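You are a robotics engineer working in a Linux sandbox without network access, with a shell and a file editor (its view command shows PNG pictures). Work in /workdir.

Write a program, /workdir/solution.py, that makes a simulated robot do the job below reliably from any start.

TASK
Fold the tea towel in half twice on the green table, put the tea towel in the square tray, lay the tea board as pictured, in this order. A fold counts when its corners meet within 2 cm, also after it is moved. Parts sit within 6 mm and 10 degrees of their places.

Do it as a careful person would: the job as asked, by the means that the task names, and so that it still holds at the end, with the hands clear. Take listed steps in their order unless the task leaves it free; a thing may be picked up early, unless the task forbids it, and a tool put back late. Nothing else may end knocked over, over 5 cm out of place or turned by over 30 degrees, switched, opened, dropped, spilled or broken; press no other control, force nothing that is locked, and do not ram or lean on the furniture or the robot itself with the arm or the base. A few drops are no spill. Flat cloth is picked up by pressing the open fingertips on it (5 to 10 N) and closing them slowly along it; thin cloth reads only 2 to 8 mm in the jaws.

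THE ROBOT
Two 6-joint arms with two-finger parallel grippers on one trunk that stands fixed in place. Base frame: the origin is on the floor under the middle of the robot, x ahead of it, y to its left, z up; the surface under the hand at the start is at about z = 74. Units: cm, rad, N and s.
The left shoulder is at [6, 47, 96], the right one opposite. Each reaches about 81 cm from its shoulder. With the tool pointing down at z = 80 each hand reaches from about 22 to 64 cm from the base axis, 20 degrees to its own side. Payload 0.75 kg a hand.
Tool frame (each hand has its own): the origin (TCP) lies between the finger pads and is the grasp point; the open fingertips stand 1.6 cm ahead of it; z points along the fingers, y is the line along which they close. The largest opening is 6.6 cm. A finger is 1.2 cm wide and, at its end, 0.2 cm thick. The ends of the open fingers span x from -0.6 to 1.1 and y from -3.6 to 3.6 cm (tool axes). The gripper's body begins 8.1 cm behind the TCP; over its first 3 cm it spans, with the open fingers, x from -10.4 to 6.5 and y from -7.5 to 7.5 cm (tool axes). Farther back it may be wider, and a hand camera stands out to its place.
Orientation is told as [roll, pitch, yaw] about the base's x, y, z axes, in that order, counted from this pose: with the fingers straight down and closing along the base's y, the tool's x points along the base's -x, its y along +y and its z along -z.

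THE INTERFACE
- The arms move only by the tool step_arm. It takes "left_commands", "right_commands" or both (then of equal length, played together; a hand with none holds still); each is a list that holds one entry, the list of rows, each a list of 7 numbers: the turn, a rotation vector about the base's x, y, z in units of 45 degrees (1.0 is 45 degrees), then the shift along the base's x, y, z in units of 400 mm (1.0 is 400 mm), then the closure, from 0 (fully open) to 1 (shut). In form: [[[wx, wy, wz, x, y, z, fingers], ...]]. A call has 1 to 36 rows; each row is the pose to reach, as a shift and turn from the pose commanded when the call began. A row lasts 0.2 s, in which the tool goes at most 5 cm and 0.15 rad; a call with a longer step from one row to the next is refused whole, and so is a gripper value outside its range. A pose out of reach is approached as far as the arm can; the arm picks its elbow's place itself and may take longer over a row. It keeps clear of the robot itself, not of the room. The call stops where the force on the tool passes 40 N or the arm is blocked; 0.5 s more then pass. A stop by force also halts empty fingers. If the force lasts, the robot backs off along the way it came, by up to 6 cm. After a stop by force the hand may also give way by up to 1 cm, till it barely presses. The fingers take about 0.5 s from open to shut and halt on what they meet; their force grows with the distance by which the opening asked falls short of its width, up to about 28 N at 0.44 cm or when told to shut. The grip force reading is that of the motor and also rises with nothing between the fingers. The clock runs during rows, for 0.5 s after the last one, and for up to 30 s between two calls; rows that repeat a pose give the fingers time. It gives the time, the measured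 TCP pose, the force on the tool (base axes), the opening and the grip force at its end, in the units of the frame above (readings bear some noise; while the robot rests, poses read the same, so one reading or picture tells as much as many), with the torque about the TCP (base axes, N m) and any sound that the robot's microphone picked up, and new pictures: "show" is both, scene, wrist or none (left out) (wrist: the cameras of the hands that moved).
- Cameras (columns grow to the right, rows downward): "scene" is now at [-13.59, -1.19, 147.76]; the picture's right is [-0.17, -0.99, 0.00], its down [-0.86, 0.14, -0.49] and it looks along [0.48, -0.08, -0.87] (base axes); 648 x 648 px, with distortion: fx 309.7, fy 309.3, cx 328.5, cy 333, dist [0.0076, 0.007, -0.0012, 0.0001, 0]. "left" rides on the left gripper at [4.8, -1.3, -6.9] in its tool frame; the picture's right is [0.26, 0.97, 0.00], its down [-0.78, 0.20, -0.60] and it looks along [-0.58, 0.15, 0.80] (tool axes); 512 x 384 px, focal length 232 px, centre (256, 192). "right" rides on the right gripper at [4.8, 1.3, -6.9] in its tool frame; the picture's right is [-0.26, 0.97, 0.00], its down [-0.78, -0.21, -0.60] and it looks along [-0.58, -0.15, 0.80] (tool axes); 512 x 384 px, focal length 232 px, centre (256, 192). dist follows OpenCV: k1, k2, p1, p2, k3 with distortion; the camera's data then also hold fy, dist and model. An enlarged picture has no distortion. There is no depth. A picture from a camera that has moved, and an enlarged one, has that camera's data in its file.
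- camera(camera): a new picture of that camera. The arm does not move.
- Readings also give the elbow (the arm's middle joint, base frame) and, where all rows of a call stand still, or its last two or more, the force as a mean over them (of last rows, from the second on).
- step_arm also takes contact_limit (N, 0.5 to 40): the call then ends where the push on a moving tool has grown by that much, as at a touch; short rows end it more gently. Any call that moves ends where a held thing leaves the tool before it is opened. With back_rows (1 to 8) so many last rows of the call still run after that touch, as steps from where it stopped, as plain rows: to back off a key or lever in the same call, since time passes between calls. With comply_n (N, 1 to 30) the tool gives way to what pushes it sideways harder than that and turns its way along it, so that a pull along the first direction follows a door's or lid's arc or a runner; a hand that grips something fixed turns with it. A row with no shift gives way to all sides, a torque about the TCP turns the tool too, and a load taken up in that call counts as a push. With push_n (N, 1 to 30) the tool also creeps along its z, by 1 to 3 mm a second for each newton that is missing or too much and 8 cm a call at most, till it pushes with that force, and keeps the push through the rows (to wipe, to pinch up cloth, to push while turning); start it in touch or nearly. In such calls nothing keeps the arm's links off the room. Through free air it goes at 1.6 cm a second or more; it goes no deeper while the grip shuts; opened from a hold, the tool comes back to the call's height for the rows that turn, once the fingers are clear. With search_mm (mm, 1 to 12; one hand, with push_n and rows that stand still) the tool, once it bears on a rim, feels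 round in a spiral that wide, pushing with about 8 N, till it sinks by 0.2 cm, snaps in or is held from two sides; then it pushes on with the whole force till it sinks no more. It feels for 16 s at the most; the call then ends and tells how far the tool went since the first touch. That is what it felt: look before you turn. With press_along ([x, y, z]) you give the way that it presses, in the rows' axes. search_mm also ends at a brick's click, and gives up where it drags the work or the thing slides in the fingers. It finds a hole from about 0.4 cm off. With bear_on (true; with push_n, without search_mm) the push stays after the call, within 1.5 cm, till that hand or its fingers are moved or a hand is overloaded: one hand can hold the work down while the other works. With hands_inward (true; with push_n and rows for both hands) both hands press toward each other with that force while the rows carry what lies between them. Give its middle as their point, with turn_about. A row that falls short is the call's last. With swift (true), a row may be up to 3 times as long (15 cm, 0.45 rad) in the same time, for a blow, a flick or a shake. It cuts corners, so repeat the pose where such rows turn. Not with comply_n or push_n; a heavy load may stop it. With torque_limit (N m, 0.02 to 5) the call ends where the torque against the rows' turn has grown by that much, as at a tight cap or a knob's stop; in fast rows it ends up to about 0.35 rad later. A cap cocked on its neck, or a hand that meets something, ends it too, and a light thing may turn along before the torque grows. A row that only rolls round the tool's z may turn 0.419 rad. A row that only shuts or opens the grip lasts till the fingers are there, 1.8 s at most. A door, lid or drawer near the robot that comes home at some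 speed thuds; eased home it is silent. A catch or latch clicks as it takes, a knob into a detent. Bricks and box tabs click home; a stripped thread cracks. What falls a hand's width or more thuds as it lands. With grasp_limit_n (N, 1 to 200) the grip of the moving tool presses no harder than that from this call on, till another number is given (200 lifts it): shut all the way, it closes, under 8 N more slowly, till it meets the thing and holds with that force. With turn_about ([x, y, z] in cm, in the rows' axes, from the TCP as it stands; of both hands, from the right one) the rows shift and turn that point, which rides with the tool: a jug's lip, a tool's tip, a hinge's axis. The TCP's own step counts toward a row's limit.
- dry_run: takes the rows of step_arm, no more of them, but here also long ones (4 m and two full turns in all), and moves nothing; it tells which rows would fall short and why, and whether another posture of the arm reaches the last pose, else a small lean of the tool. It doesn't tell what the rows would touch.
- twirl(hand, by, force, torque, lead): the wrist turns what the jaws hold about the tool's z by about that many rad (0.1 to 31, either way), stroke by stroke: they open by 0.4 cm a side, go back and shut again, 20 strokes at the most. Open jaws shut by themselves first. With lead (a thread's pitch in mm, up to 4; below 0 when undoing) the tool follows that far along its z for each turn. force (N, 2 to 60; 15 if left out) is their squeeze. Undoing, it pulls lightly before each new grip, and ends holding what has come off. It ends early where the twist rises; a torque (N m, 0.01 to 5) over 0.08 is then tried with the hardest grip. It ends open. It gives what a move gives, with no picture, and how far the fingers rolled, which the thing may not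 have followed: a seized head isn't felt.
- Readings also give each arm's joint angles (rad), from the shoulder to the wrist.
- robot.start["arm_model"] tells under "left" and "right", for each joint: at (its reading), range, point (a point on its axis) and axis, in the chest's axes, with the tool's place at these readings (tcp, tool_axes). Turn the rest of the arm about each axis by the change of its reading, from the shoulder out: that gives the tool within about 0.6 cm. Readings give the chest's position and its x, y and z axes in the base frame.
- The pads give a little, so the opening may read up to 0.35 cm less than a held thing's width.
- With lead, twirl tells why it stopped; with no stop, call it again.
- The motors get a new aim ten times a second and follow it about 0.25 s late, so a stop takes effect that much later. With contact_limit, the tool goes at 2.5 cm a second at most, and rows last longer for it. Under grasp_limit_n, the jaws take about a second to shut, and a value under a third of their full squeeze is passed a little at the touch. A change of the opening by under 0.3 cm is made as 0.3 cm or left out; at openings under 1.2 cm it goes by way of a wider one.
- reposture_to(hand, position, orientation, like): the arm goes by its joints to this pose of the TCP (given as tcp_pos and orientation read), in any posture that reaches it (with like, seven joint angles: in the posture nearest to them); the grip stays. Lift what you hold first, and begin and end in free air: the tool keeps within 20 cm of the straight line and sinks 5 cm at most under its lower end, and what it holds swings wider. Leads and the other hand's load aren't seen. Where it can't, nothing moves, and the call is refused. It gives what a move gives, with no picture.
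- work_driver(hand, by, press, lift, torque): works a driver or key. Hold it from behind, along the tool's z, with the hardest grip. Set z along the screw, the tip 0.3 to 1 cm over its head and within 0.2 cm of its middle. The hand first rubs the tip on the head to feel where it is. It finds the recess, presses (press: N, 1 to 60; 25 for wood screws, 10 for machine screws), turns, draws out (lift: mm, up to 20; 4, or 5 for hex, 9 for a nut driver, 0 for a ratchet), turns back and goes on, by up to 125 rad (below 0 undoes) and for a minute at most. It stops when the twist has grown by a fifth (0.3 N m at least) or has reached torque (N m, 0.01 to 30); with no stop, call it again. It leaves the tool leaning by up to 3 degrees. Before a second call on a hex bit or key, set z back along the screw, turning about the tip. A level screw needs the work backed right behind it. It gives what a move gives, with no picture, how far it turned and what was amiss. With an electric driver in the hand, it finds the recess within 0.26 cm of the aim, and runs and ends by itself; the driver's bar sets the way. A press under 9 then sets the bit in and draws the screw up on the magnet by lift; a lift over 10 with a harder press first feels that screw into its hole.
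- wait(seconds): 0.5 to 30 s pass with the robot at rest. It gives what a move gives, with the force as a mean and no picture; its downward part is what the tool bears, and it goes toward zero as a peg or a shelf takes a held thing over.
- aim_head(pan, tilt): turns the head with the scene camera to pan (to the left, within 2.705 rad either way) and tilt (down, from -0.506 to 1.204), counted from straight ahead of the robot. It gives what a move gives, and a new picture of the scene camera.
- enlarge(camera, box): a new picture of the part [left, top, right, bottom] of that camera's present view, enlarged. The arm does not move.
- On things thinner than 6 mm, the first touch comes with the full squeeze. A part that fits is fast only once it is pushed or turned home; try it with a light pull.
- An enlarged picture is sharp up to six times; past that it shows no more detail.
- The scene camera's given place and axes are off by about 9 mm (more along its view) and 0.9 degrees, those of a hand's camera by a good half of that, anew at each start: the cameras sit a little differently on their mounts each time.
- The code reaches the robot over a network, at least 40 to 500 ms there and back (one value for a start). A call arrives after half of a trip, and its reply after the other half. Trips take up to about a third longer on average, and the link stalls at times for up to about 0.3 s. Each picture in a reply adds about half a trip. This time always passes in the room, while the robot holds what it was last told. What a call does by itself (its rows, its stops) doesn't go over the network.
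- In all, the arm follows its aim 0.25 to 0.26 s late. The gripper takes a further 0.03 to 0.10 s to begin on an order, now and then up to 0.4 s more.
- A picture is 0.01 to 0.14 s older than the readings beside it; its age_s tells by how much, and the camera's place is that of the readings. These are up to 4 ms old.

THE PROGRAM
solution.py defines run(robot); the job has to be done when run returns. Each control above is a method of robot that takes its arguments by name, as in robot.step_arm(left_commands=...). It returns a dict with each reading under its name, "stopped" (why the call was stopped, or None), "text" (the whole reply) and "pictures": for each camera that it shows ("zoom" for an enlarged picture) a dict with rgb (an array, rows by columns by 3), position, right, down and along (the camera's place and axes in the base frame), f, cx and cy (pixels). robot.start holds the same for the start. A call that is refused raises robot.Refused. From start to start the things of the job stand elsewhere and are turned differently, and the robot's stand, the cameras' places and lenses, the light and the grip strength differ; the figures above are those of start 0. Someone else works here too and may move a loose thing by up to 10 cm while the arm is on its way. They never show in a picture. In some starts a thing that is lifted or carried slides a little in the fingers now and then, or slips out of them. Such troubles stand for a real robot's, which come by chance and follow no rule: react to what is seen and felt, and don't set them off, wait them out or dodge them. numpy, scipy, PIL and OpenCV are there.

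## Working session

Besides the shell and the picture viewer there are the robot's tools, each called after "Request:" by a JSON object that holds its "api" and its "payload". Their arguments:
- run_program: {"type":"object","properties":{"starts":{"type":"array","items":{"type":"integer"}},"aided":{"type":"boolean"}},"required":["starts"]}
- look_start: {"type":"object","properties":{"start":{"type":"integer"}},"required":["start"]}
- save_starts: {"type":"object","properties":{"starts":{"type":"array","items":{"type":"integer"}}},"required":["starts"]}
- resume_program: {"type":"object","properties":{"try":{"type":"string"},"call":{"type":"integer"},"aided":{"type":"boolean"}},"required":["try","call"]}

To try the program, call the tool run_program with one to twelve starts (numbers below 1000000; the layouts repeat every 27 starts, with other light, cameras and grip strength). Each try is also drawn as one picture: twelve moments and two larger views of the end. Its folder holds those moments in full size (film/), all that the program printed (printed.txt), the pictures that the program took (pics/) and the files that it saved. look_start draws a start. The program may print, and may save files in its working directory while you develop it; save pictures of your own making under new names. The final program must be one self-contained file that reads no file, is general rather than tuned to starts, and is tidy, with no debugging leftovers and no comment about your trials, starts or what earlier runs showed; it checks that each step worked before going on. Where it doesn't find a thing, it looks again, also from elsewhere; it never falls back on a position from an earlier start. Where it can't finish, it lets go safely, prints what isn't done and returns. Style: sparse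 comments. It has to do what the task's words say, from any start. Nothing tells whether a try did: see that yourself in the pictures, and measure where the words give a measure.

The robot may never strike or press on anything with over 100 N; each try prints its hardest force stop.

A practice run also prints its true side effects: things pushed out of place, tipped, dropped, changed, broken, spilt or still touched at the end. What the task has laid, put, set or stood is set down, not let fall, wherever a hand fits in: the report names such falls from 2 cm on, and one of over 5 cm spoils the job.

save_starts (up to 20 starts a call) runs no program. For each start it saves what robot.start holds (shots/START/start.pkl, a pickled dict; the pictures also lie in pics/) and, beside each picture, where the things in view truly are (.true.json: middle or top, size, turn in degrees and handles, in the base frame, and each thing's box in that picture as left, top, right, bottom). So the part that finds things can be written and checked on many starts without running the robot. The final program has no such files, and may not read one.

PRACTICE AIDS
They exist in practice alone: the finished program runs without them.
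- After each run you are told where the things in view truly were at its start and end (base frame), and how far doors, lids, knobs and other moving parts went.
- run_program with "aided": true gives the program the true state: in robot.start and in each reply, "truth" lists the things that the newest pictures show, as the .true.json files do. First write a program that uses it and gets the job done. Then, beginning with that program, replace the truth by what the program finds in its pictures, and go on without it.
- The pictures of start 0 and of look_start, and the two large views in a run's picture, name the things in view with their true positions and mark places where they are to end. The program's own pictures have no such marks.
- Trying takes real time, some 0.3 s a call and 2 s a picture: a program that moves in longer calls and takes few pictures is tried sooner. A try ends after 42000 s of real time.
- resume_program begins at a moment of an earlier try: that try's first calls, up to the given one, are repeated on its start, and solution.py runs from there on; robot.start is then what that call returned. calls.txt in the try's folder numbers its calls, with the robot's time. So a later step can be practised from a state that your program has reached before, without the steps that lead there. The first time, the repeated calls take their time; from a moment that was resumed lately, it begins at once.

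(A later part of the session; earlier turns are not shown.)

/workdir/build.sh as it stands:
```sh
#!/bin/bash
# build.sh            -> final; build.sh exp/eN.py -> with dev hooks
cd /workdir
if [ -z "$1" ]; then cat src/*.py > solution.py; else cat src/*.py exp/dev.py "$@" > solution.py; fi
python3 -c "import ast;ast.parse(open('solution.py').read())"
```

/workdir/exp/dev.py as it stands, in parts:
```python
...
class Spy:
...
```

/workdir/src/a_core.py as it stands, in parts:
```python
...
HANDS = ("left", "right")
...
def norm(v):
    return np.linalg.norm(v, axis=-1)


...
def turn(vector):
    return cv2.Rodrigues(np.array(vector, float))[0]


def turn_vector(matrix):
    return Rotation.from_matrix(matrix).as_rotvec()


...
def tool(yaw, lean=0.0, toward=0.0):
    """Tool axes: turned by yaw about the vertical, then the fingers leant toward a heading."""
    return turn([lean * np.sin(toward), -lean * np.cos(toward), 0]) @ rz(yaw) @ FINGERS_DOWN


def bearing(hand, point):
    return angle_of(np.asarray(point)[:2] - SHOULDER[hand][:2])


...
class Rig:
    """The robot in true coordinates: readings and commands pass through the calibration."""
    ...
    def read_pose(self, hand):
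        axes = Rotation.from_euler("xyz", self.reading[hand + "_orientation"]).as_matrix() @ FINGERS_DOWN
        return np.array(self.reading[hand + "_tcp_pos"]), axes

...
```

```bash
cd /workdir; cut -c1-230 runs/010_start0/log.txt | tail -n +6
```

```text
scene [ 44.21 -38.12   4.79] [59.08 23.97  1.55] [('pot', array([ 75.4 , -44.16]), np.float64(1.0)), ('cup stand', array([30.12, 26.6 ]), np.float64(0.99)), ('cup stand', array([37.76,  1.64]), np.float64(0.99)), ('cup stand', arr
#25-26 t=45.4 rt=80 observe right cup stand[37.76  1.64 74.  ]y0.00p0.99 -> cup stand[37.76  1.68 74.  ]y0.00p0.97
#26-29 t=49.3 rt=85 lower right [37.76  1.68 76.05] . 0.70 0.20 -> True
#30 t=50.6 rt=87    holds? right [37.82  1.73 76.09] [-0.    0.    1.04] F [-7.4, -11.0, 2.3] open 5.56 18.6
#24-30 t=50.6 rt=87 take cup stand[37.76  1.64 74.  ]y0.00p0.99 <right c0.8 l0 60>10> -> True
#31 t=56.0 rt=98    holds? right [ 40.79 -38.13  80.4 ] [-0.01  0.01  0.18] F [-1.5, -0.1, -1.8] open 5.56 18.5
#31-32 t=56.0 rt=100 in_hand right cup stand [ 40.7  -38.15  78.31] -> [ 40.82 -38.03  78.31]
#32-37 t=62.0 rt=111 lower right [ 41.17 -38.46  77.69] . 0.30 0.12 -> True
#38-39 t=65.4 rt=117 observe right cup stand[ 41.22 -38.36  75.6 ]y0.00p0.00 -> cup stand[ 41.1 -38.4  75.6]y0.00p0.84
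#24-39 t=65.4 rt=117 carry cup stand[37.76  1.64 74.  ]y0.00p0.99 cup stand[ 41.22 -38.36  75.6 ]y0.00p0.00 <right c0.8 l0 60>10> -> True
#20-39 t=65.4 rt=117 lay cup stand f -> cup stand[ 41.1 -38.4  75.6]y0.00p0.99
#44-45 t=75.4 rt=133 observe right cup stand[30.12 15.92 74.  ]y0.00p0.99 -> cup stand[30.12 15.92 74.  ]y0.00p0.80
#45-49 t=80.3 rt=139 lower right [29.91 15.36 76.04] . 0.70 0.20 -> True
#50 t=82.1 rt=142    holds? right [30.02 15.51 76.15] [ 0.5  -0.18  1.22] F [-5.9, -12.0, 4.9] open 5.59 16.7
#43-50 t=82.1 rt=142 take cup stand[30.12 15.92 74.  ]y0.00p0.99 <right c3.2 l30 70>330> -> True
#51 t=88.7 rt=159    holds? right [ 33.38 -33.5   80.89] [-0.28 -0.45 -0.52] F [3.5, 4.1, -2.3] open 5.59 16.9
#51-52 t=88.7 rt=161 in_hand right cup stand [ 33.73 -33.75  78.75] -> [ 33.85 -33.63  78.75]
#52-56 t=93.5 rt=171 lower right [ 33.4  -34.04  77.75] . 0.30 0.12 -> True
#57-58 t=97.3 rt=181 observe right cup stand[ 33.87 -34.12  75.6 ]y0.00p0.00 -> cup stand[ 33.79 -34.36  75.6 ]y0.00p0.76
#43-58 t=97.3 rt=181 carry cup stand[30.12 15.92 74.  ]y0.00p0.99 cup stand[ 33.87 -34.12  75.6 ]y0.00p0.00 <right c3.2 l30 70>330> -> True
#59-60 t=100.6 rt=187 observe right cup stand[ 33.79 -34.36  75.6 ]y0.00p0.99 -> cup stand[ 33.75 -34.32  75.6 ]y0.00p0.91
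#60-63 t=104.5 rt=193 lower right [ 33.75 -34.32  77.65] . 0.70 0.20 -> True
#64 t=105.8 rt=195    holds? right [ 33.66 -34.23  77.55] [-0.    0.    0.35] F [0.3, 0.5, 6.5] open 5.59 18.3
#58-64 t=105.8 rt=195 take cup stand[ 33.79 -34.36  75.6 ]y0.00p0.99 <right c0.0 l0 20>30> -> True
#65 t=107.8 rt=200    holds? right [ 32.96 -34.52  79.77] [-0.01  0.03  0.53] F [-0.8, -0.1, -1.5] open 5.59 18.0
#65-66 t=107.8 rt=202 in_hand right cup stand [ 32.96 -34.52  77.82] -> [ 33.04 -34.4   77.82]
#66-71 t=113.9 rt=213 lower right [ 33.74 -34.27  77.55] . 0.30 0.12 -> True
#72-73 t=116.8 rt=220 observe right cup stand[ 33.87 -34.12  75.6 ]y0.00p0.00 -> cup stand[ 33.67 -34.12  75.6 ]y0.00p0.88
#58-73 t=116.8 rt=220 carry cup stand[ 33.79 -34.36  75.6 ]y0.00p0.99 cup stand[ 33.87 -34.12  75.6 ]y0.00p0.00 <right c0.0 l0 20>30> -> True
#39-73 t=116.8 rt=220 lay cup stand f -> cup stand[ 33.67 -34.12  75.6 ]y0.00p0.99
#78-79 t=124.8 rt=235 observe left cup stand[30.12 26.56 74.  ]y0.00p0.98 -> cup stand[30.08 26.64 74.  ]y0.00p0.97
#79-84 t=130.9 rt=242 lower left [30.08 26.64 76.05] . 0.70 0.20 -> True
#85 t=132.5 rt=245    holds? left [30.11 26.47 76.04] [-0.  -0.  -0.7] F [2.9, -2.0, 9.1] open 5.62 16.8
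#77-85 t=132.5 rt=245 take cup stand[30.12 26.56 74.  ]y0.00p0.98 <left c0.0 l0 320>300> -> True
#86 t=136.3 rt=252    holds? left [29.09  2.32 78.01] [ 0.02  0.02 -1.04] F [-5.3, 9.5, 1.5] open 5.62 16.7
#86-90 t=140.5 rt=262 lower left [29.27  1.47 76.04] . 0.00 0.60 -> True
#91-92 t=143.0 rt=268 observe left cup stand[29.2  1.6 74. ]y0.00p0.00 -> cup stand[29.36  1.4  74.  ]y0.00p0.94
#77-92 t=143.0 rt=268 carry cup stand[30.12 26.56 74.  ]y0.00p0.98 cup stand[29.2  1.6 74. ]y0.00p0.00 <left c0.0 l0 320>300> -> True
#94-95 t=151.0 rt=282 observe right cup stand[29.36  1.4  74.  ]y0.00p0.98 -> cup stand[29.36  1.36 74.  ]y0.00p0.99
#95-99 t=156.1 rt=290 lower right [29.36  1.36 76.05] . 0.70 0.20 -> True
#100 t=158.0 rt=294    holds? right [29.36  1.69 75.93] [ 0.01 -0.    1.05] F [1.4, 2.7, 4.6] open 5.62 16.0
#92-100 t=158.0 rt=294 take cup stand[29.36  1.4  74.  ]y0.00p0.98 <right c0.1 l0 60>40> -> True
#101 t=163.2 rt=304    holds? right [ 33.96 -43.28  80.61] [0.01 0.02 0.7 ] F [0.8, 0.0, -3.1] open 5.62 16.5
#101-102 t=163.2 rt=305 in_hand right cup stand [ 33.69 -43.46  78.69] -> [ 33.85 -43.3   78.69]
#102-112 t=174.5 rt=328 lower right [ 34.69 -43.66  77.52] . 0.30 0.12 -> True
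#113-114 t=177.4 rt=335 observe right cup stand[ 34.62 -43.69  75.6 ]y0.00p0.00 -> cup stand[ 34.5  -43.81  75.6 ]y0.00p0.90
#92-114 t=177.4 rt=335 carry cup stand[29.36  1.4  74.  ]y0.00p0.98 cup stand[ 34.62 -43.69  75.6 ]y0.00p0.00 <right c0.1 l0 60>40> -> True
#73-114 t=177.4 rt=335 lay cup stand f -> cup stand[ 34.5  -43.81  75.6 ]y0.00p0.98
#119-120 t=185.7 rt=350 observe right cup[ 39.2  -20.04  74.  ]y0.00p0.92 -> cup[ 39.16 -20.    74.  ]y0.00p0.93
#120-124 t=190.7 rt=355 lower right [ 39.16 -20.    77.8 ] . 1.80 0.20 -> True
#125 t=192.6 rt=358    holds? right [ 39.33 -19.79  77.86] [ 0.01 -0.    0.7 ] F [2.0, 1.7, 7.4] open 5.1 16.0
#118-125 t=192.6 rt=358 take cup[ 39.2  -20.04  74.  ]y0.00p0.92 <right c0.0 l0 40>10> -> True
#126 t=195.8 rt=364    holds? right [ 40.65 -38.38  82.11] [-0.01  0.03  0.18] F [4.9, 1.5, -2.3] open 5.07 16.0
#126-127 t=195.8 rt=365 in_hand right cup [ 40.25 -38.46  78.26] -> [ 40.37 -38.34  78.26]
#127-137 t=207.3 rt=388 lower right [ 41.26 -38.47  80.25] . 0.40 0.12 -> True
#138-139 t=210.2 rt=394 observe right cup[ 41.1 -38.4  76.4]y0.00p0.00 -> cup[ 40.9 -38.4  76.4]y0.00p0.88
#118-139 t=210.2 rt=394 carry cup[ 39.2  -20.04  74.  ]y0.00p0.92 cup[ 41.1 -38.4  76.4]y0.00p0.00 <right c0.0 l0 40>10> -> True
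#114-139 t=210.2 rt=394 lay cup f -> cup[ 40.9 -38.4  76.4]y0.00p0.92
#144-145 t=218.2 rt=409 observe left cup[40.52 17.16 74.  ]y0.00p0.92 -> None
#143-145 t=218.2 rt=409 take cup[40.52 17.16 74.  ]y0.00p0.92 <left c0.0 l0 320>300> -> False
#143-145 t=218.2 rt=409 carry cup[40.52 17.16 74.  ]y0.00p0.92 cup[32.4  0.  74. ]y0.00p0.00 <left c0.0 l0 320>300> -> False
#150-151 t=226.3 rt=424 observe left cup[40.52 17.16 74.  ]y0.00p0.91 -> None
#149-151 t=226.3 rt=424 take cup[40.52 17.16 74.  ]y0.00p0.91 <left c0.0 l0 320>300> -> False
#149-151 t=226.3 rt=424 carry cup[40.52 17.16 74.  ]y0.00p0.91 cup[32.4  0.  74. ]y0.00p0.00 <left c0.0 l0 320>300> -> False
#156-157 t=234.4 rt=439 observe left cup[40.52 17.16 74.  ]y0.00p0.88 -> None
#155-157 t=234.4 rt=439 take cup[40.52 17.16 74.  ]y0.00p0.88 <left c0.0 l0 320>300> -> False
#155-157 t=234.4 rt=439 carry cup[40.52 17.16 74.  ]y0.00p0.88 cup[32.4  0.  74. ]y0.00p0.00 <left c0.0 l0 320>300> -> False
#162-163 t=242.7 rt=454 observe left cup[40.52 17.16 74.  ]y0.00p0.90 -> None
#161-163 t=242.7 rt=454 take cup[40.52 17.16 74.  ]y0.00p0.90 <left c0.0 l0 320>300> -> False
#161-163 t=242.7 rt=454 carry cup[40.52 17.16 74.  ]y0.00p0.90 cup[32.4  0.  74. ]y0.00p0.00 <left c0.0 l0 320>300> -> False
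#168-169 t=250.8 rt=469 observe left cup[40.52 17.16 74.  ]y0.00p0.90 -> None
#167-169 t=250.8 rt=469 take cup[40.52 17.16 74.  ]y0.00p0.90 <left c0.0 l0 320>300> -> False
#167-169 t=250.8 rt=469 carry cup[40.52 17.16 74.  ]y0.00p0.90 cup[32.4  0.  74. ]y0.00p0.00 <left c0.0 l0 320>300> -> False
#174-175 t=258.8 rt=483 observe left cup[40.52 17.16 74.  ]y0.00p0.88 -> None
#173-175 t=258.8 rt=483 take cup[40.52 17.16 74.  ]y0.00p0.88 <left c0.0 l0 320>300> -> False
#173-175 t=258.8 rt=483 carry cup[40.52 17.16 74.  ]y0.00p0.88 cup[32.4  0.  74. ]y0.00p0.00 <left c0.0 l0 320>300> -> False
#180-181 t=266.9 rt=497 observe left cup[40.52 17.16 74.  ]y0.00p0.90 -> None
#179-181 t=266.9 rt=497 take cup[40.52 17.16 74.  ]y0.00p0.90 <left c0.0 l0 320>300> -> False
#179-181 t=266.9 rt=497 carry cup[40.52 17.16 74.  ]y0.00p0.90 cup[32.4  0.  74. ]y0.00p0.00 <left c0.0 l0 320>300> -> False
Traceback (most recent call last):
  File "solution.py", line 1344, in run
    try: Porter(rig,scene).lay_board()
         ~~~~~~~~~~~~~~~~~~~~~~~~~~~^^
  File "solution.py", line 1280, in lay_board
    self.lay(CUP, lambda: Thing(CUP, stand.foot + 0.8 * UP))
    ~~~~~~~~^^^^^^^^^^^^^^^^^^^^^^^^^^^^^^^^^^^^^^^^^^^^^^^^
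  File "solution.py", line 1327, in g
    r=f(self,*a,**k)
  File "solution.py", line 1273, in lay
    raise Trouble(f"a {kind.name} could not be put in its place")
<run_path>.Trouble: a cup could not be put in its place
```

View /workdir/runs/010_start0/film.png

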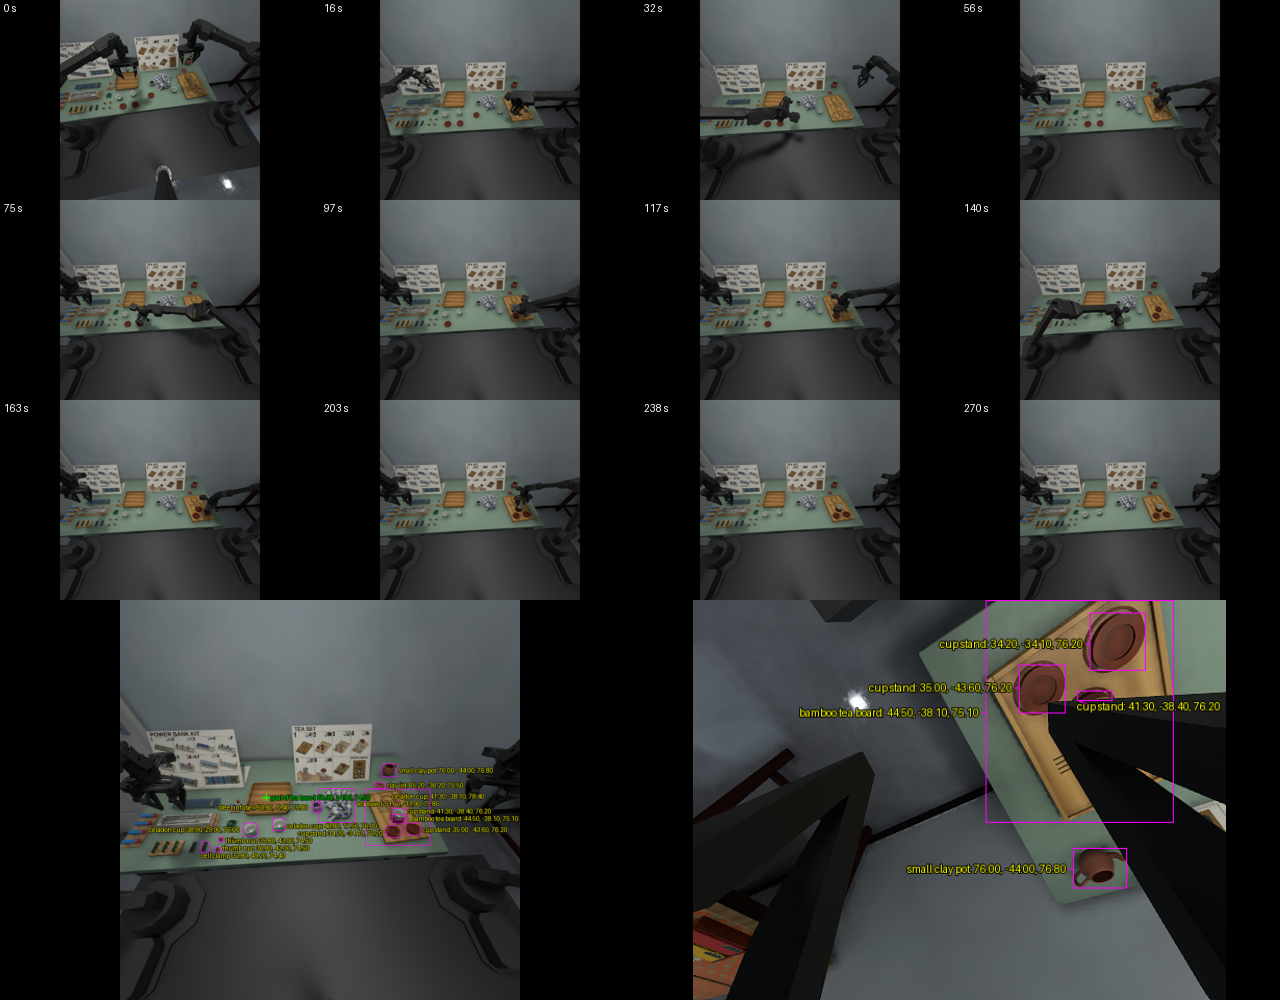

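```bash
cd /workdir && ls runs/010_start0/pics | tr '\n' ' '; echo; grep -v "take\|holds" runs/010_start4/log.txt | tail -n +7 | cut -c1-200 | head -70
```

```text
000_left.json 000_left.png 000_right.json 000_right.png 000_scene.json 000_scene.png 002_scene.json 002_scene.png 003_zoom.json 003_zoom.png 004_zoom.json 004_zoom.png 005_zoom.json 005_zoom.png 008_zoom.json 008_zoom.png 009_zoom.json 009_zoom.png 012_zoom.json 012_zoom.png 013_zoom.json 013_zoom.png 016_zoom.json 016_zoom.png 017_zoom.json 017_zoom.png 019_zoom.json 019_zoom.png 021_zoom.json 021_zoom.png 023_zoom.json 023_zoom.png 024_zoom.json 024_zoom.png 028_zoom.json 028_zoom.png 029_zoom.json 029_zoom.png 030_zoom.json 030_zoom.png 033_zoom.json 033_zoom.png 041_zoom.json 041_zoom.png 049_zoom.json 049_zoom.png 052_zoom.json 052_zoom.png 053_zoom.json 053_zoom.png 054_zoom.json 054_zoom.png 057_zoom.json 057_zoom.png 066_zoom.json 066_zoom.png 073_zoom.json 073_zoom.png 075_zoom.json 075_zoom.png 082_zoom.json 082_zoom.png 091_zoom.json 091_zoom.png 093_zoom.json 093_zoom.png 094_zoom.json 094_zoom.png 095_zoom.json 095_zoom.png 098_zoom.json 098_zoom.png 113_zoom.json 113_zoom.png 117_zoom.json 117_zoom.png 125_zoom.json 125_zoom.png 139_zoom.json 139_zoom.png 141_zoom.json 141_zoom.png 142_zoom.json 142_zoom.png 143_zoom.json 143_zoom.png 146_zoom.json 146_zoom.png 154_zoom.json 154_zoom.png 167_zoom.json 167_zoom.png 169_zoom.json 169_zoom.png 170_zoom.json 170_zoom.png 171_zoom.json 171_zoom.png 174_zoom.json 174_zoom.png 176_zoom.json 176_zoom.png 177_zoom.json 177_zoom.png 178_zoom.json 178_zoom.png 181_zoom.json 181_zoom.png 183_zoom.json 183_zoom.png 184_zoom.json 184_zoom.png 185_zoom.json 185_zoom.png 187_zoom.json 187_zoom.png 189_zoom.json 189_zoom.png 190_zoom.json 190_zoom.png 191_zoom.json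 191_zoom.png 194_zoom.json 194_zoom.png 196_zoom.json 196_zoom.png 197_zoom.json 197_zoom.png 198_zoom.json 198_zoom.png 200_zoom.json 200_zoom.png 203_zoom.json 203_zoom.png 204_zoom.json 204_zoom.png 205_zoom.json 205_zoom.png 207_zoom.json 207_zoom.png 209_zoom.json 209_zoom.png 210_zoom.json 210_zoom.png 211_zoom.json 211_zoom.png 214_zoom.json 214_zoom.png 216_zoom.json 216_zoom.png 
#25-26 t=47.7 rt=84 observe right cup stand[31.76  6.08 74.  ]y0.00p0.93 -> cup stand[31.76  6.04 74.  ]y0.00p0.96
#26-30 t=53.0 rt=90 lower right [31.66  5.86 76.08] . 0.70 0.20 -> True
#32-33 t=58.5 rt=104 in_hand right cup stand [ 49.99 -15.34  77.33] -> [ 50.03 -15.3   77.33]
#33-39 t=65.6 rt=117 lower right [ 50.42 -15.39  77.48] . 0.30 0.12 -> True
#40-41 t=69.0 rt=123 observe right cup stand[ 50.65 -15.19  75.6 ]y0.00p0.00 -> cup stand[ 50.81 -15.39  75.6 ]y0.00p0.65
#24-41 t=69.0 rt=123 carry cup stand[31.76  6.08 74.  ]y0.00p0.93 cup stand[ 50.65 -15.19  75.6 ]y0.00p0.00 <right c0.9 l10 60>40> -> True
#42-43 t=71.3 rt=127 observe right cup stand[ 50.81 -15.39  75.6 ]y0.00p0.93 -> cup stand[ 50.69 -15.35  75.6 ]y0.00p0.82
#43-48 t=78.0 rt=135 lower right [ 50.69 -15.35  77.65] . 0.70 0.20 -> True
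#50-51 t=81.1 rt=142 in_hand right cup stand [ 49.93 -15.67  76.4 ] -> [ 50.09 -15.39  76.4 ]
#51-56 t=87.3 rt=156 lower right [ 50.53 -15.44  77.56] . 0.30 0.12 -> False
#41-57 t=90.7 rt=162 carry cup stand[ 50.81 -15.39  75.6 ]y0.00p0.93 cup stand[ 50.65 -15.19  75.6 ]y0.00p0.00 <right c0.0 l0 40>40> -> False
#62-63 t=100.2 rt=183 observe right cup stand[ 51.   -15.59  75.6 ]y0.00p0.82 -> cup stand[ 50.68 -15.51  75.6 ]y0.00p0.68
#63-68 t=106.3 rt=192 lower right [ 50.68 -15.51  77.65] . 0.70 0.20 -> True
#70-71 t=110.3 rt=202 in_hand right cup stand [ 50.65 -16.97  76.95] -> [ 50.89 -16.69  76.95]
#71-75 t=115.1 rt=211 lower right [ 50.85 -17.11  77.33] . 0.30 0.12 -> False
#61-76 t=118.0 rt=216 carry cup stand[ 51.   -15.59  75.6 ]y0.00p0.82 cup stand[ 51.13 -16.8   75.6 ]y0.00p0.00 <right c0.1 l0 70>40> -> False
#81-82 t=127.3 rt=232 observe right cup stand[ 51.15 -16.88  75.6 ]y0.00p0.90 -> cup stand[ 51.11 -16.92  75.6 ]y0.00p0.87
#82-85 t=131.5 rt=238 lower right [ 51.11 -16.92  77.65] . 0.70 0.20 -> True
#87-88 t=134.8 rt=245 in_hand right cup stand [ 50.38 -17.31  76.37] -> [ 50.54 -17.11  76.37]
#88-98 t=146.7 rt=273 lower right [ 51.06 -16.92  77.6 ] . 0.30 0.12 -> True
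#99-100 t=149.7 rt=280 observe right cup stand[ 51.13 -16.8   75.6 ]y0.00p0.00 -> cup stand[ 50.85 -16.88  75.6 ]y0.00p0.93
#80-100 t=149.7 rt=280 carry cup stand[ 51.15 -16.88  75.6 ]y0.00p0.90 cup stand[ 51.13 -16.8   75.6 ]y0.00p0.00 <right c0.0 l0 30>40> -> True
#101-102 t=151.9 rt=284 observe right cup stand[ 50.85 -16.88  75.6 ]y0.00p0.90 -> cup stand[ 50.85 -16.88  75.6 ]y0.00p0.86
#102-107 t=158.3 rt=294 lower right [ 50.85 -16.88  77.65] . 0.70 0.20 -> True
#109-110 t=161.7 rt=302 in_hand right cup stand [ 50.25 -17.22  76.43] -> [ 50.29 -17.14  76.43]
#110-116 t=168.8 rt=316 lower right [ 51.11 -16.86  77.59] . 0.30 0.12 -> False
#100-117 t=171.7 rt=321 carry cup stand[ 50.85 -16.88  75.6 ]y0.00p0.90 cup stand[ 51.13 -16.8   75.6 ]y0.00p0.00 <right c0.0 l0 30>40> -> False
#122-123 t=181.3 rt=339 observe right cup stand[ 51.31 -16.8   75.6 ]y0.00p0.74 -> cup stand[ 51.15 -16.76  75.6 ]y0.00p0.74
#123-129 t=188.7 rt=348 lower right [ 51.15 -16.76  77.65] . 0.70 0.20 -> True
#131-132 t=192.0 rt=355 in_hand right cup stand [ 50.22 -17.51  76.59] -> [ 50.42 -17.47  76.59]
#132-138 t=199.2 rt=369 lower right [ 50.55 -16.99  77.55] . 0.30 0.12 -> True
#139-140 t=202.2 rt=375 observe right cup stand[ 50.75 -16.95  75.6 ]y0.00p0.00 -> cup stand[ 50.79 -16.95  75.6 ]y0.00p0.92
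#121-140 t=202.2 rt=375 carry cup stand[ 51.31 -16.8   75.6 ]y0.00p0.74 cup stand[ 50.75 -16.95  75.6 ]y0.00p0.00 <right c0.0 l0 40>30> -> True
#20-140 t=202.2 rt=375 lay cup stand f -> cup stand[ 50.79 -16.95  75.6 ]y0.00p0.74
#145-146 t=213.2 rt=394 observe right cup stand[30.04 16.68 74.  ]y0.00p0.96 -> cup stand[30.04 16.6  74.  ]y0.00p0.97
#146-149 t=217.3 rt=399 lower right [29.83 16.04 76.04] . 0.70 0.20 -> True
#151-152 t=224.6 rt=415 in_hand right cup stand [ 50.37 -26.36  78.55] -> [ 50.29 -26.32  78.55]
#152-156 t=229.4 rt=425 lower right [ 50.39 -26.51  77.76] . 0.30 0.12 -> True
#157-158 t=232.8 rt=432 observe right cup stand[ 50.74 -26.55  75.6 ]y0.00p0.00 -> None
#144-158 t=232.8 rt=432 carry cup stand[30.04 16.68 74.  ]y0.00p0.96 cup stand[ 50.74 -26.55  75.6 ]y0.00p0.00 <right c3.2 l30 70>350> -> False
#163-164 t=241.8 rt=448 observe right cup stand[ 51.23 -27.06  75.6 ]y0.00p0.69 -> cup stand[ 50.95 -26.98  75.6 ]y0.00p0.75
#164-168 t=247.0 rt=454 lower right [ 50.95 -26.98  77.65] . 0.70 0.20 -> True
#170-171 t=250.2 rt=462 in_hand right cup stand [ 49.78 -27.51  77.01] -> [ 50.02 -27.39  77.01]
#171-175 t=255.1 rt=471 lower right [ 50.23 -27.25  77.6 ] . 0.30 0.12 -> False
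#162-176 t=257.6 rt=474 carry cup stand[ 51.23 -27.06  75.6 ]y0.00p0.69 cup stand[ 50.43 -27.16  75.6 ]y0.00p0.00 <right c0.0 l0 30>30> -> False
#181-182 t=266.3 rt=489 observe right cup stand[ 50.41 -27.1   75.6 ]y0.00p0.87 -> cup stand[ 50.41 -27.1   75.6 ]y0.00p0.89
#182-186 t=271.6 rt=495 lower right [ 50.41 -27.1   77.65] . 0.70 0.20 -> True
#188-189 t=274.7 rt=503 in_hand right cup stand [ 49.69 -27.6   76.63] -> [ 49.77 -27.56  76.63]
#189-194 t=280.9 rt=513 lower right [ 50.29 -27.23  77.6 ] . 0.30 0.12 -> True
#195-196 t=283.9 rt=518 observe right cup stand[ 50.43 -27.16  75.6 ]y0.00p0.00 -> cup stand[ 50.15 -27.08  75.6 ]y0.00p0.79
#180-196 t=283.9 rt=518 carry cup stand[ 50.41 -27.1   75.6 ]y0.00p0.87 cup stand[ 50.43 -27.16  75.6 ]y0.00p0.00 <right c0.0 l0 30>30> -> True
#197-198 t=286.0 rt=522 observe right cup stand[ 50.15 -27.08  75.6 ]y0.00p0.87 -> cup stand[ 50.15 -27.12  75.6 ]y0.00p0.86
#198-201 t=290.5 rt=528 lower right [ 50.15 -27.12  77.65] . 0.70 0.20 -> True
#203-204 t=293.6 rt=536 in_hand right cup stand [ 49.36 -27.52  76.45] -> [ 49.44 -27.52  76.45]
#204-220 t=312.0 rt=574 lower right [ 50.47 -27.08  77.69] . 0.30 0.12 -> True
#221-222 t=315.5 rt=582 observe right cup stand[ 50.43 -27.16  75.6 ]y0.00p0.00 -> cup stand[ 50.31 -27.24  75.6 ]y0.00p0.74
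#196-222 t=315.5 rt=582 carry cup stand[ 50.15 -27.08  75.6 ]y0.00p0.87 cup stand[ 50.43 -27.16  75.6 ]y0.00p0.00 <right c0.0 l0 30>30> -> True
#140-222 t=315.5 rt=582 lay cup stand f -> cup stand[ 50.31 -27.24  75.6 ]y0.00p0.87
#227-228 t=324.3 rt=599 observe left cup stand[22.8  33.72 74.  ]y0.00p0.62 -> cup stand[22.72 33.68 74.  ]y0.00p0.94
#228-234 t=330.6 rt=608 lower left [22.72 33.68 76.05] . 0.70 0.20 -> False
#226-235 t=333.0 rt=611 carry cup stand[22.8  33.72 74.  ]y0.00p0.62 cup stand[28.  2. 74.]y0.00p0.00 <left c0.3 l0 320>300> -> False
#240-241 t=340.4 rt=626 observe left cup stand[22.8  33.76 74.  ]y0.00p0.64 -> cup stand[22.72 33.68 74.  ]y0.00p0.94
#241-247 t=346.8 rt=634 lower left [22.72 33.68 76.05] . 0.70 0.20 -> False
#239-248 t=349.2 rt=637 carry cup stand[22.8  33.76 74.  ]y0.00p0.64 cup stand[28.  2. 74.]y0.00p0.00 <left c0.3 l0 320>300> -> False
#253-254 t=356.4 rt=652 observe left cup stand[22.8  33.76 74.  ]y0.00p0.62 -> cup stand[22.72 33.68 74.  ]y0.00p0.92
#254-260 t=362.7 rt=662 lower left [22.72 33.68 76.05] . 0.70 0.20 -> False
#252-261 t=365.1 rt=666 carry cup stand[22.8  33.76 74.  ]y0.00p0.62 cup stand[28.  2. 74.]y0.00p0.00 <left c0.3 l0 320>300> -> False
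#266-267 t=372.2 rt=684 observe left cup stand[22.8  33.76 74.  ]y0.00p0.64 -> cup stand[22.72 33.68 74.  ]y0.00p0.94
#267-278 t=383.5 rt=701 lower left [22.72 33.68 76.05] . 0.70 0.20 -> False
#265-279 t=385.9 rt=704 carry cup stand[22.8  33.76 74.  ]y0.00p0.64 cup stand[28.  2. 74.]y0.00p0.00 <left c0.3 l0 320>300> -> False
```

```bash
cd /workdir && head -c 1200 runs/010_start0/calls.txt; cat > exp/e6.py <<'EOF'
def run(robot):
    robot=Spy(robot); rig=Rig(robot); rec=[]
    rng=np.random.default_rng(1)
    cmd={h:rig.read_pose(h) for h in HANDS}
    def send(goal,n=None,hold=0,**kw):
        m=n or int(max(max(norm(goal[h][0]-cmd[h][0])/4,norm(turn_vector(goal[h][1]@cmd[h][1].T))/0.12) for h in goal))+1
        args={}
        for h in goal:
            w=turn_vector(goal[h][1]@cmd[h][1].T); d=goal[h][0]-cmd[h][0]
            args[h+'_commands']=[[[*(w*a/(np.pi/4)).tolist(),*(d*a/40).tolist(),0.] for a in list(np.arange(1,m+1)/m)+[1.]*hold]]
        r=robot.step_arm(**args,**kw); rig.reading=r
        for h in goal: cmd[h]=goal[h]
        rec.append((dict(cmd),{k:v for k,v in r.items() if k not in('pictures','truth')},m,hold))
    rec.append((dict(cmd),{k:v for k,v in robot.start.items() if k not in('pictures','truth')},0,0))
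    for P in ([45,-25,90],[32,-38,90],[40,-4,92]):
        base={'right':np.array(P,float),'left':np.array([P[0],-P[1]+(0 if P[1]<-10 else 30),P[2]],float)}
        ax={h:tool(bearing(h,base[h])) for h in HANDS}
        send({h:(base[h],ax[h]) for h in HANDS})
        for z in (0,0,-1,-2,-3,-3,-2.5,-2,-1.5,-1,0,3,0):
            send({h:(base[h]+[0,0,z],ax[h]) for h in HANDS})
        for k in range(22):
            d=rng.normal(size=3)*[2,2,1.5]; w=rng.normal(size=3)*0.04*(k>10)
            send({h:(base[h]+d,turn(w)@ax[h]) for h in HANDS},n=[None,6][k%2] ,hold=3*(k%3==0))
    pickle.dump(rec,open('rec.pkl','wb'))
EOF
./build.sh exp/e6.py
```

```text
1 2.5 s step_arm
2 3.8 s aim_head
3 4.1 s enlarge
4 4.4 s enlarge
5 4.7 s enlarge
6 9.3 s step_arm
7 9.5 s enlarge
8 10.5 s enlarge
9 16.2 s step_arm
10 16.4 s enlarge
11 17.4 s enlarge
12 21.5 s step_arm
13 21.7 s enlarge
14 22.6 s enlarge
15 26.4 s step_arm
16 26.6 s enlarge
17 27.5 s enlarge
18 31.1 s step_arm
19 31.3 s enlarge
20 32.2 s enlarge
21 39.2 s step_arm
22 39.4 s enlarge
23 39.7 s enlarge
24 40.0 s enlarge
25 45.4 s step_arm
26 45.6 s enlarge
27 47.1 s step_arm
28 48.2 s step_arm
29 49.3 s step_arm
30 50.6 s step_arm
31 56.0 s step_arm
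32 56.2 s enlarge
33 57.4 s step_arm
34 58.6 s step_arm
35 59.8 s step_arm
36 60.9 s step_arm
37 62.0 s step_arm
38 65.4 s step_arm
39 65.6 s enlarge
40 68.2 s step_arm
41 68.4 s enlarge
42 68.8 s enlarge
43 69.1 s enlarge
44 75.4 s step_arm
45 75.6 s enlarge
46 77.0 s step_arm
47 78.3 s step_arm
48 79.4 s step_arm
49 80.3 s step_arm
50 82.1 s step_arm
51 88.7 s step_arm
52 88.9 s enlarge
53 90.1 s step_arm
54 91.2 s step_arm
55 92.4 s step_arm
56 93.5 s step_arm
57 97.3 s step_arm
58 97.5 s enlarge
59 100.6 s step_arm
60 100.8 s enlarge
61 102.3 s step_arm
62 103.4 s step_arm
63 104.5 s step_arm
64 105.8 s step_arm
65 107.8 s step_arm
```

Request:
{"api": "run_program", "payload": {"starts": [0,4,10]}}

```text
start 0: the program ran to its end; ended at 153 s after 108 calls; force stops 0; side effects: none; picture: runs/011_start0/film.png
truly, at the start (base frame, cm): tea towel middle [51.6, -11.9, 75.8], its own corners [[45.7, -4.6, 74.1], [46.5, -14.3, 74.1], [60.8, -20.5, 74.1], [60.4, -1.5, 74.1]], 34% lying open; green table top [58.8, 15.0, 74.0], turned 90.0 degrees; basket top [58.9, 24.0, 74.5], turned -91.0 degrees; bamboo tea board middle [44.6, -37.8, 75.1], turned -85.0 degrees; cup stand middle [30.4, 26.9, 74.6], turned 100.0 degrees; celadon cup middle [38.9, 29.9, 76.0], turned -96.0 degrees; cup stand middle [38.1, 2.0, 74.6], turned 83.0 degrees; celadon cup middle [40.8, 17.5, 76.0], turned 118.0 degrees; cup stand middle [30.4, 16.2, 74.6], turned 74.0 degrees; celadon cup middle [39.6, -19.7, 76.0], turned 100.0 degrees; small clay pot middle [76.0, -44.0, 76.8], turned -60.0 degrees; steel infuser middle [50.8, -0.4, 75.8], turned 100.0 degrees; clay lid middle [65.2, -36.2, 75.5], turned -104.0 degrees; thumb nut middle [30.8, 38.0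, 74.5], turned -90.0 degrees; thumb nut middle [35.8, 38.0, 74.5], turned -90.0 degrees; square tray middle [58.9, 24.0, 75.5], turned -91.0 degrees
truly, at the end (base frame, cm): tea towel middle [51.6, -11.9, 75.8], its own corners [[45.7, -4.6, 74.1], [46.5, -14.3, 74.1], [60.8, -20.5, 74.1], [60.4, -1.5, 74.1]], 34% lying open; green table top [58.8, 15.0, 74.0], turned 90.0 degrees; basket top [58.9, 24.0, 74.5], turned -91.0 degrees; bamboo tea board middle [44.6, -37.8, 75.1], turned -85.0 degrees; cup stand middle [30.4, 26.9, 74.6], turned 100.0 degrees; celadon cup middle [38.9, 29.9, 76.0], turned -96.0 degrees; cup stand middle [38.1, 2.0, 74.6], turned 83.0 degrees; celadon cup middle [40.8, 17.5, 76.0], turned 118.0 degrees; cup stand middle [30.4, 16.2, 74.6], turned 74.0 degrees; celadon cup middle [39.6, -19.7, 76.0], turned 100.0 degrees; small clay pot middle [76.0, -44.0, 76.8], turned -60.0 degrees; steel infuser middle [50.8, -0.4, 75.8], turned 100.0 degrees; thumb nut middle [35.8, 38.0, 74.5], turned -90.0 degrees; circuit board middle [43.8, 40.5, 75.0], turned -90.0 degrees; thumb nut middle [35.8, 43.0, 74.5], turned -90.0 degrees; thumb nut middle [30.8, 38.0, 74.5], turned -90.0 degrees

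start 4: the program ran to its end; ended at 158 s after 108 calls; force stops 0; side effects: none; picture: runs/011_start4/film.png
truly, at the start (base frame, cm): tea towel middle [46.6, 3.1, 75.8], its own corners [[40.7, 10.4, 74.1], [41.5, 0.7, 74.1], [55.8, -5.5, 74.1], [55.4, 13.5, 74.1]], 34% lying open; green table top [53.8, 30.0, 74.0], turned 90.0 degrees; basket top [41.5, 38.1, 74.5], turned -85.0 degrees; bamboo tea board middle [40.7, -20.4, 75.1], turned 92.0 degrees; cup stand middle [22.6, 33.6, 74.6], turned 172.0 degrees; celadon cup middle [60.9, 22.3, 76.0], turned 113.0 degrees; cup stand middle [31.6, 6.0, 74.6], turned 159.0 degrees; celadon cup middle [52.8, 20.5, 76.0], turned -7.0 degrees; cup stand middle [29.8, 16.6, 74.6], turned -100.0 degrees; celadon cup middle [39.4, 17.8, 76.0], turned 163.0 degrees; small clay pot middle [72.2, -31.2, 76.8], turned 138.0 degrees; steel infuser middle [44.8, -39.0, 75.8], turned -159.0 degrees; clay lid middle [60.8, -14.1, 75.5], turned -99.0 degrees; square tray middle [41.5, 38.1, 75.5], turned -85.0 degrees; orange fuse middle [47.3, 55.5, 75.1], turned -90.0 degrees; circuit board middle [38.8, 55.5, 75.0], turned -90.0 degrees
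truly, at the end (base frame, cm): tea towel middle [46.6, 3.1, 75.8], its own corners [[40.7, 10.4, 74.1], [41.5, 0.7, 74.1], [55.8, -5.5, 74.1], [55.4, 13.5, 74.1]], 34% lying open; green table top [53.8, 30.0, 74.0], turned 90.0 degrees; basket top [41.5, 38.1, 74.5], turned -85.0 degrees; bamboo tea board middle [40.7, -20.4, 75.1], turned 92.0 degrees; cup stand middle [22.6, 33.6, 74.6], turned 172.0 degrees; celadon cup middle [60.9, 22.3, 76.0], turned 113.0 degrees; cup stand middle [31.6, 6.0, 74.6], turned 159.0 degrees; celadon cup middle [52.8, 20.5, 76.0], turned -7.0 degrees; cup stand middle [29.8, 16.6, 74.6], turned -100.0 degrees; celadon cup middle [39.4, 17.8, 76.0], turned 163.0 degrees; small clay pot middle [72.2, -31.2, 76.8], turned 138.0 degrees; steel infuser middle [44.8, -39.0, 75.8], turned -159.0 degrees; clay lid middle [60.8, -14.1, 75.5], turned -99.0 degrees; square tray middle [41.5, 38.1, 75.5], turned -85.0 degrees; circuit board middle [38.8, 55.5, 75.0], turned -90.0 degrees; thumb nut middle [30.8, 53.0, 74.5], turned -90.0 degrees

start 10: the program ran to its end; ended at 179 s after 108 calls; force stops 0; side effects: none; picture: runs/011_start10/film.png
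truly, at the start (base frame, cm): tea towel middle [51.6, -11.9, 75.8], its own corners [[45.7, -4.6, 74.1], [46.5, -14.3, 74.1], [60.8, -20.5, 74.1], [60.4, -1.5, 74.1]], 34% lying open; green table top [58.8, 15.0, 74.0], turned 90.0 degrees; basket top [58.6, 22.9, 74.5], turned -99.0 degrees; bamboo tea board middle [39.7, -35.9, 75.1], turned -1.0 degrees; cup stand middle [28.9, 29.6, 74.6], turned 87.0 degrees; celadon cup middle [37.3, 22.4, 76.0], turned -54.0 degrees; cup stand middle [38.2, 3.4, 74.6], turned 19.0 degrees; celadon cup middle [50.7, 0.6, 76.0], turned 53.0 degrees; cup stand middle [31.6, 12.9, 74.6], turned 42.0 degrees; celadon cup middle [30.2, -11.5, 76.0], turned 6.0 degrees; small clay pot middle [60.8, -44.8, 76.8], turned -56.0 degrees; steel infuser middle [68.2, -18.2, 75.8], turned -86.0 degrees; clay lid middle [57.8, -28.8, 75.5], turned -35.0 degrees; square tray middle [58.6, 22.9, 75.5], turned -99.0 degrees; thumb nut middle [35.8, 38.0, 74.5], turned -90.0 degrees; thumb nut middle [30.8, 38.0, 74.5], turned -90.0 degrees
truly, at the end (base frame, cm): tea towel middle [51.6, -11.9, 75.8], its own corners [[45.7, -4.6, 74.1], [46.5, -14.3, 74.1], [60.8, -20.5, 74.1], [60.4, -1.5, 74.1]], 34% lying open; green table top [58.8, 15.0, 74.0], turned 90.0 degrees; basket top [58.6, 22.9, 74.5], turned -99.0 degrees; bamboo tea board middle [39.7, -35.9, 75.1], turned -1.0 degrees; cup stand middle [28.9, 29.6, 74.6], turned 87.0 degrees; celadon cup middle [37.3, 22.4, 76.0], turned -54.0 degrees; cup stand middle [38.2, 3.4, 74.6], turned 19.0 degrees; celadon cup middle [50.7, 0.6, 76.0], turned 53.0 degrees; cup stand middle [31.6, 12.9, 74.6], turned 42.0 degrees; celadon cup middle [30.2, -11.5, 76.0], turned 6.0 degrees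; small clay pot middle [60.8, -44.8, 76.8], turned -56.0 degrees; steel infuser middle [68.2, -18.2, 75.8], turned -86.0 degrees; clay lid middle [57.8, -28.8, 75.5], turned -35.0 degrees; thumb nut middle [35.8, 38.0, 74.5], turned -90.0 degrees; circuit board middle [43.8, 40.5, 75.0], turned -90.0 degrees; thumb nut middle [35.8, 43.0, 74.5], turned -90.0 degrees
```

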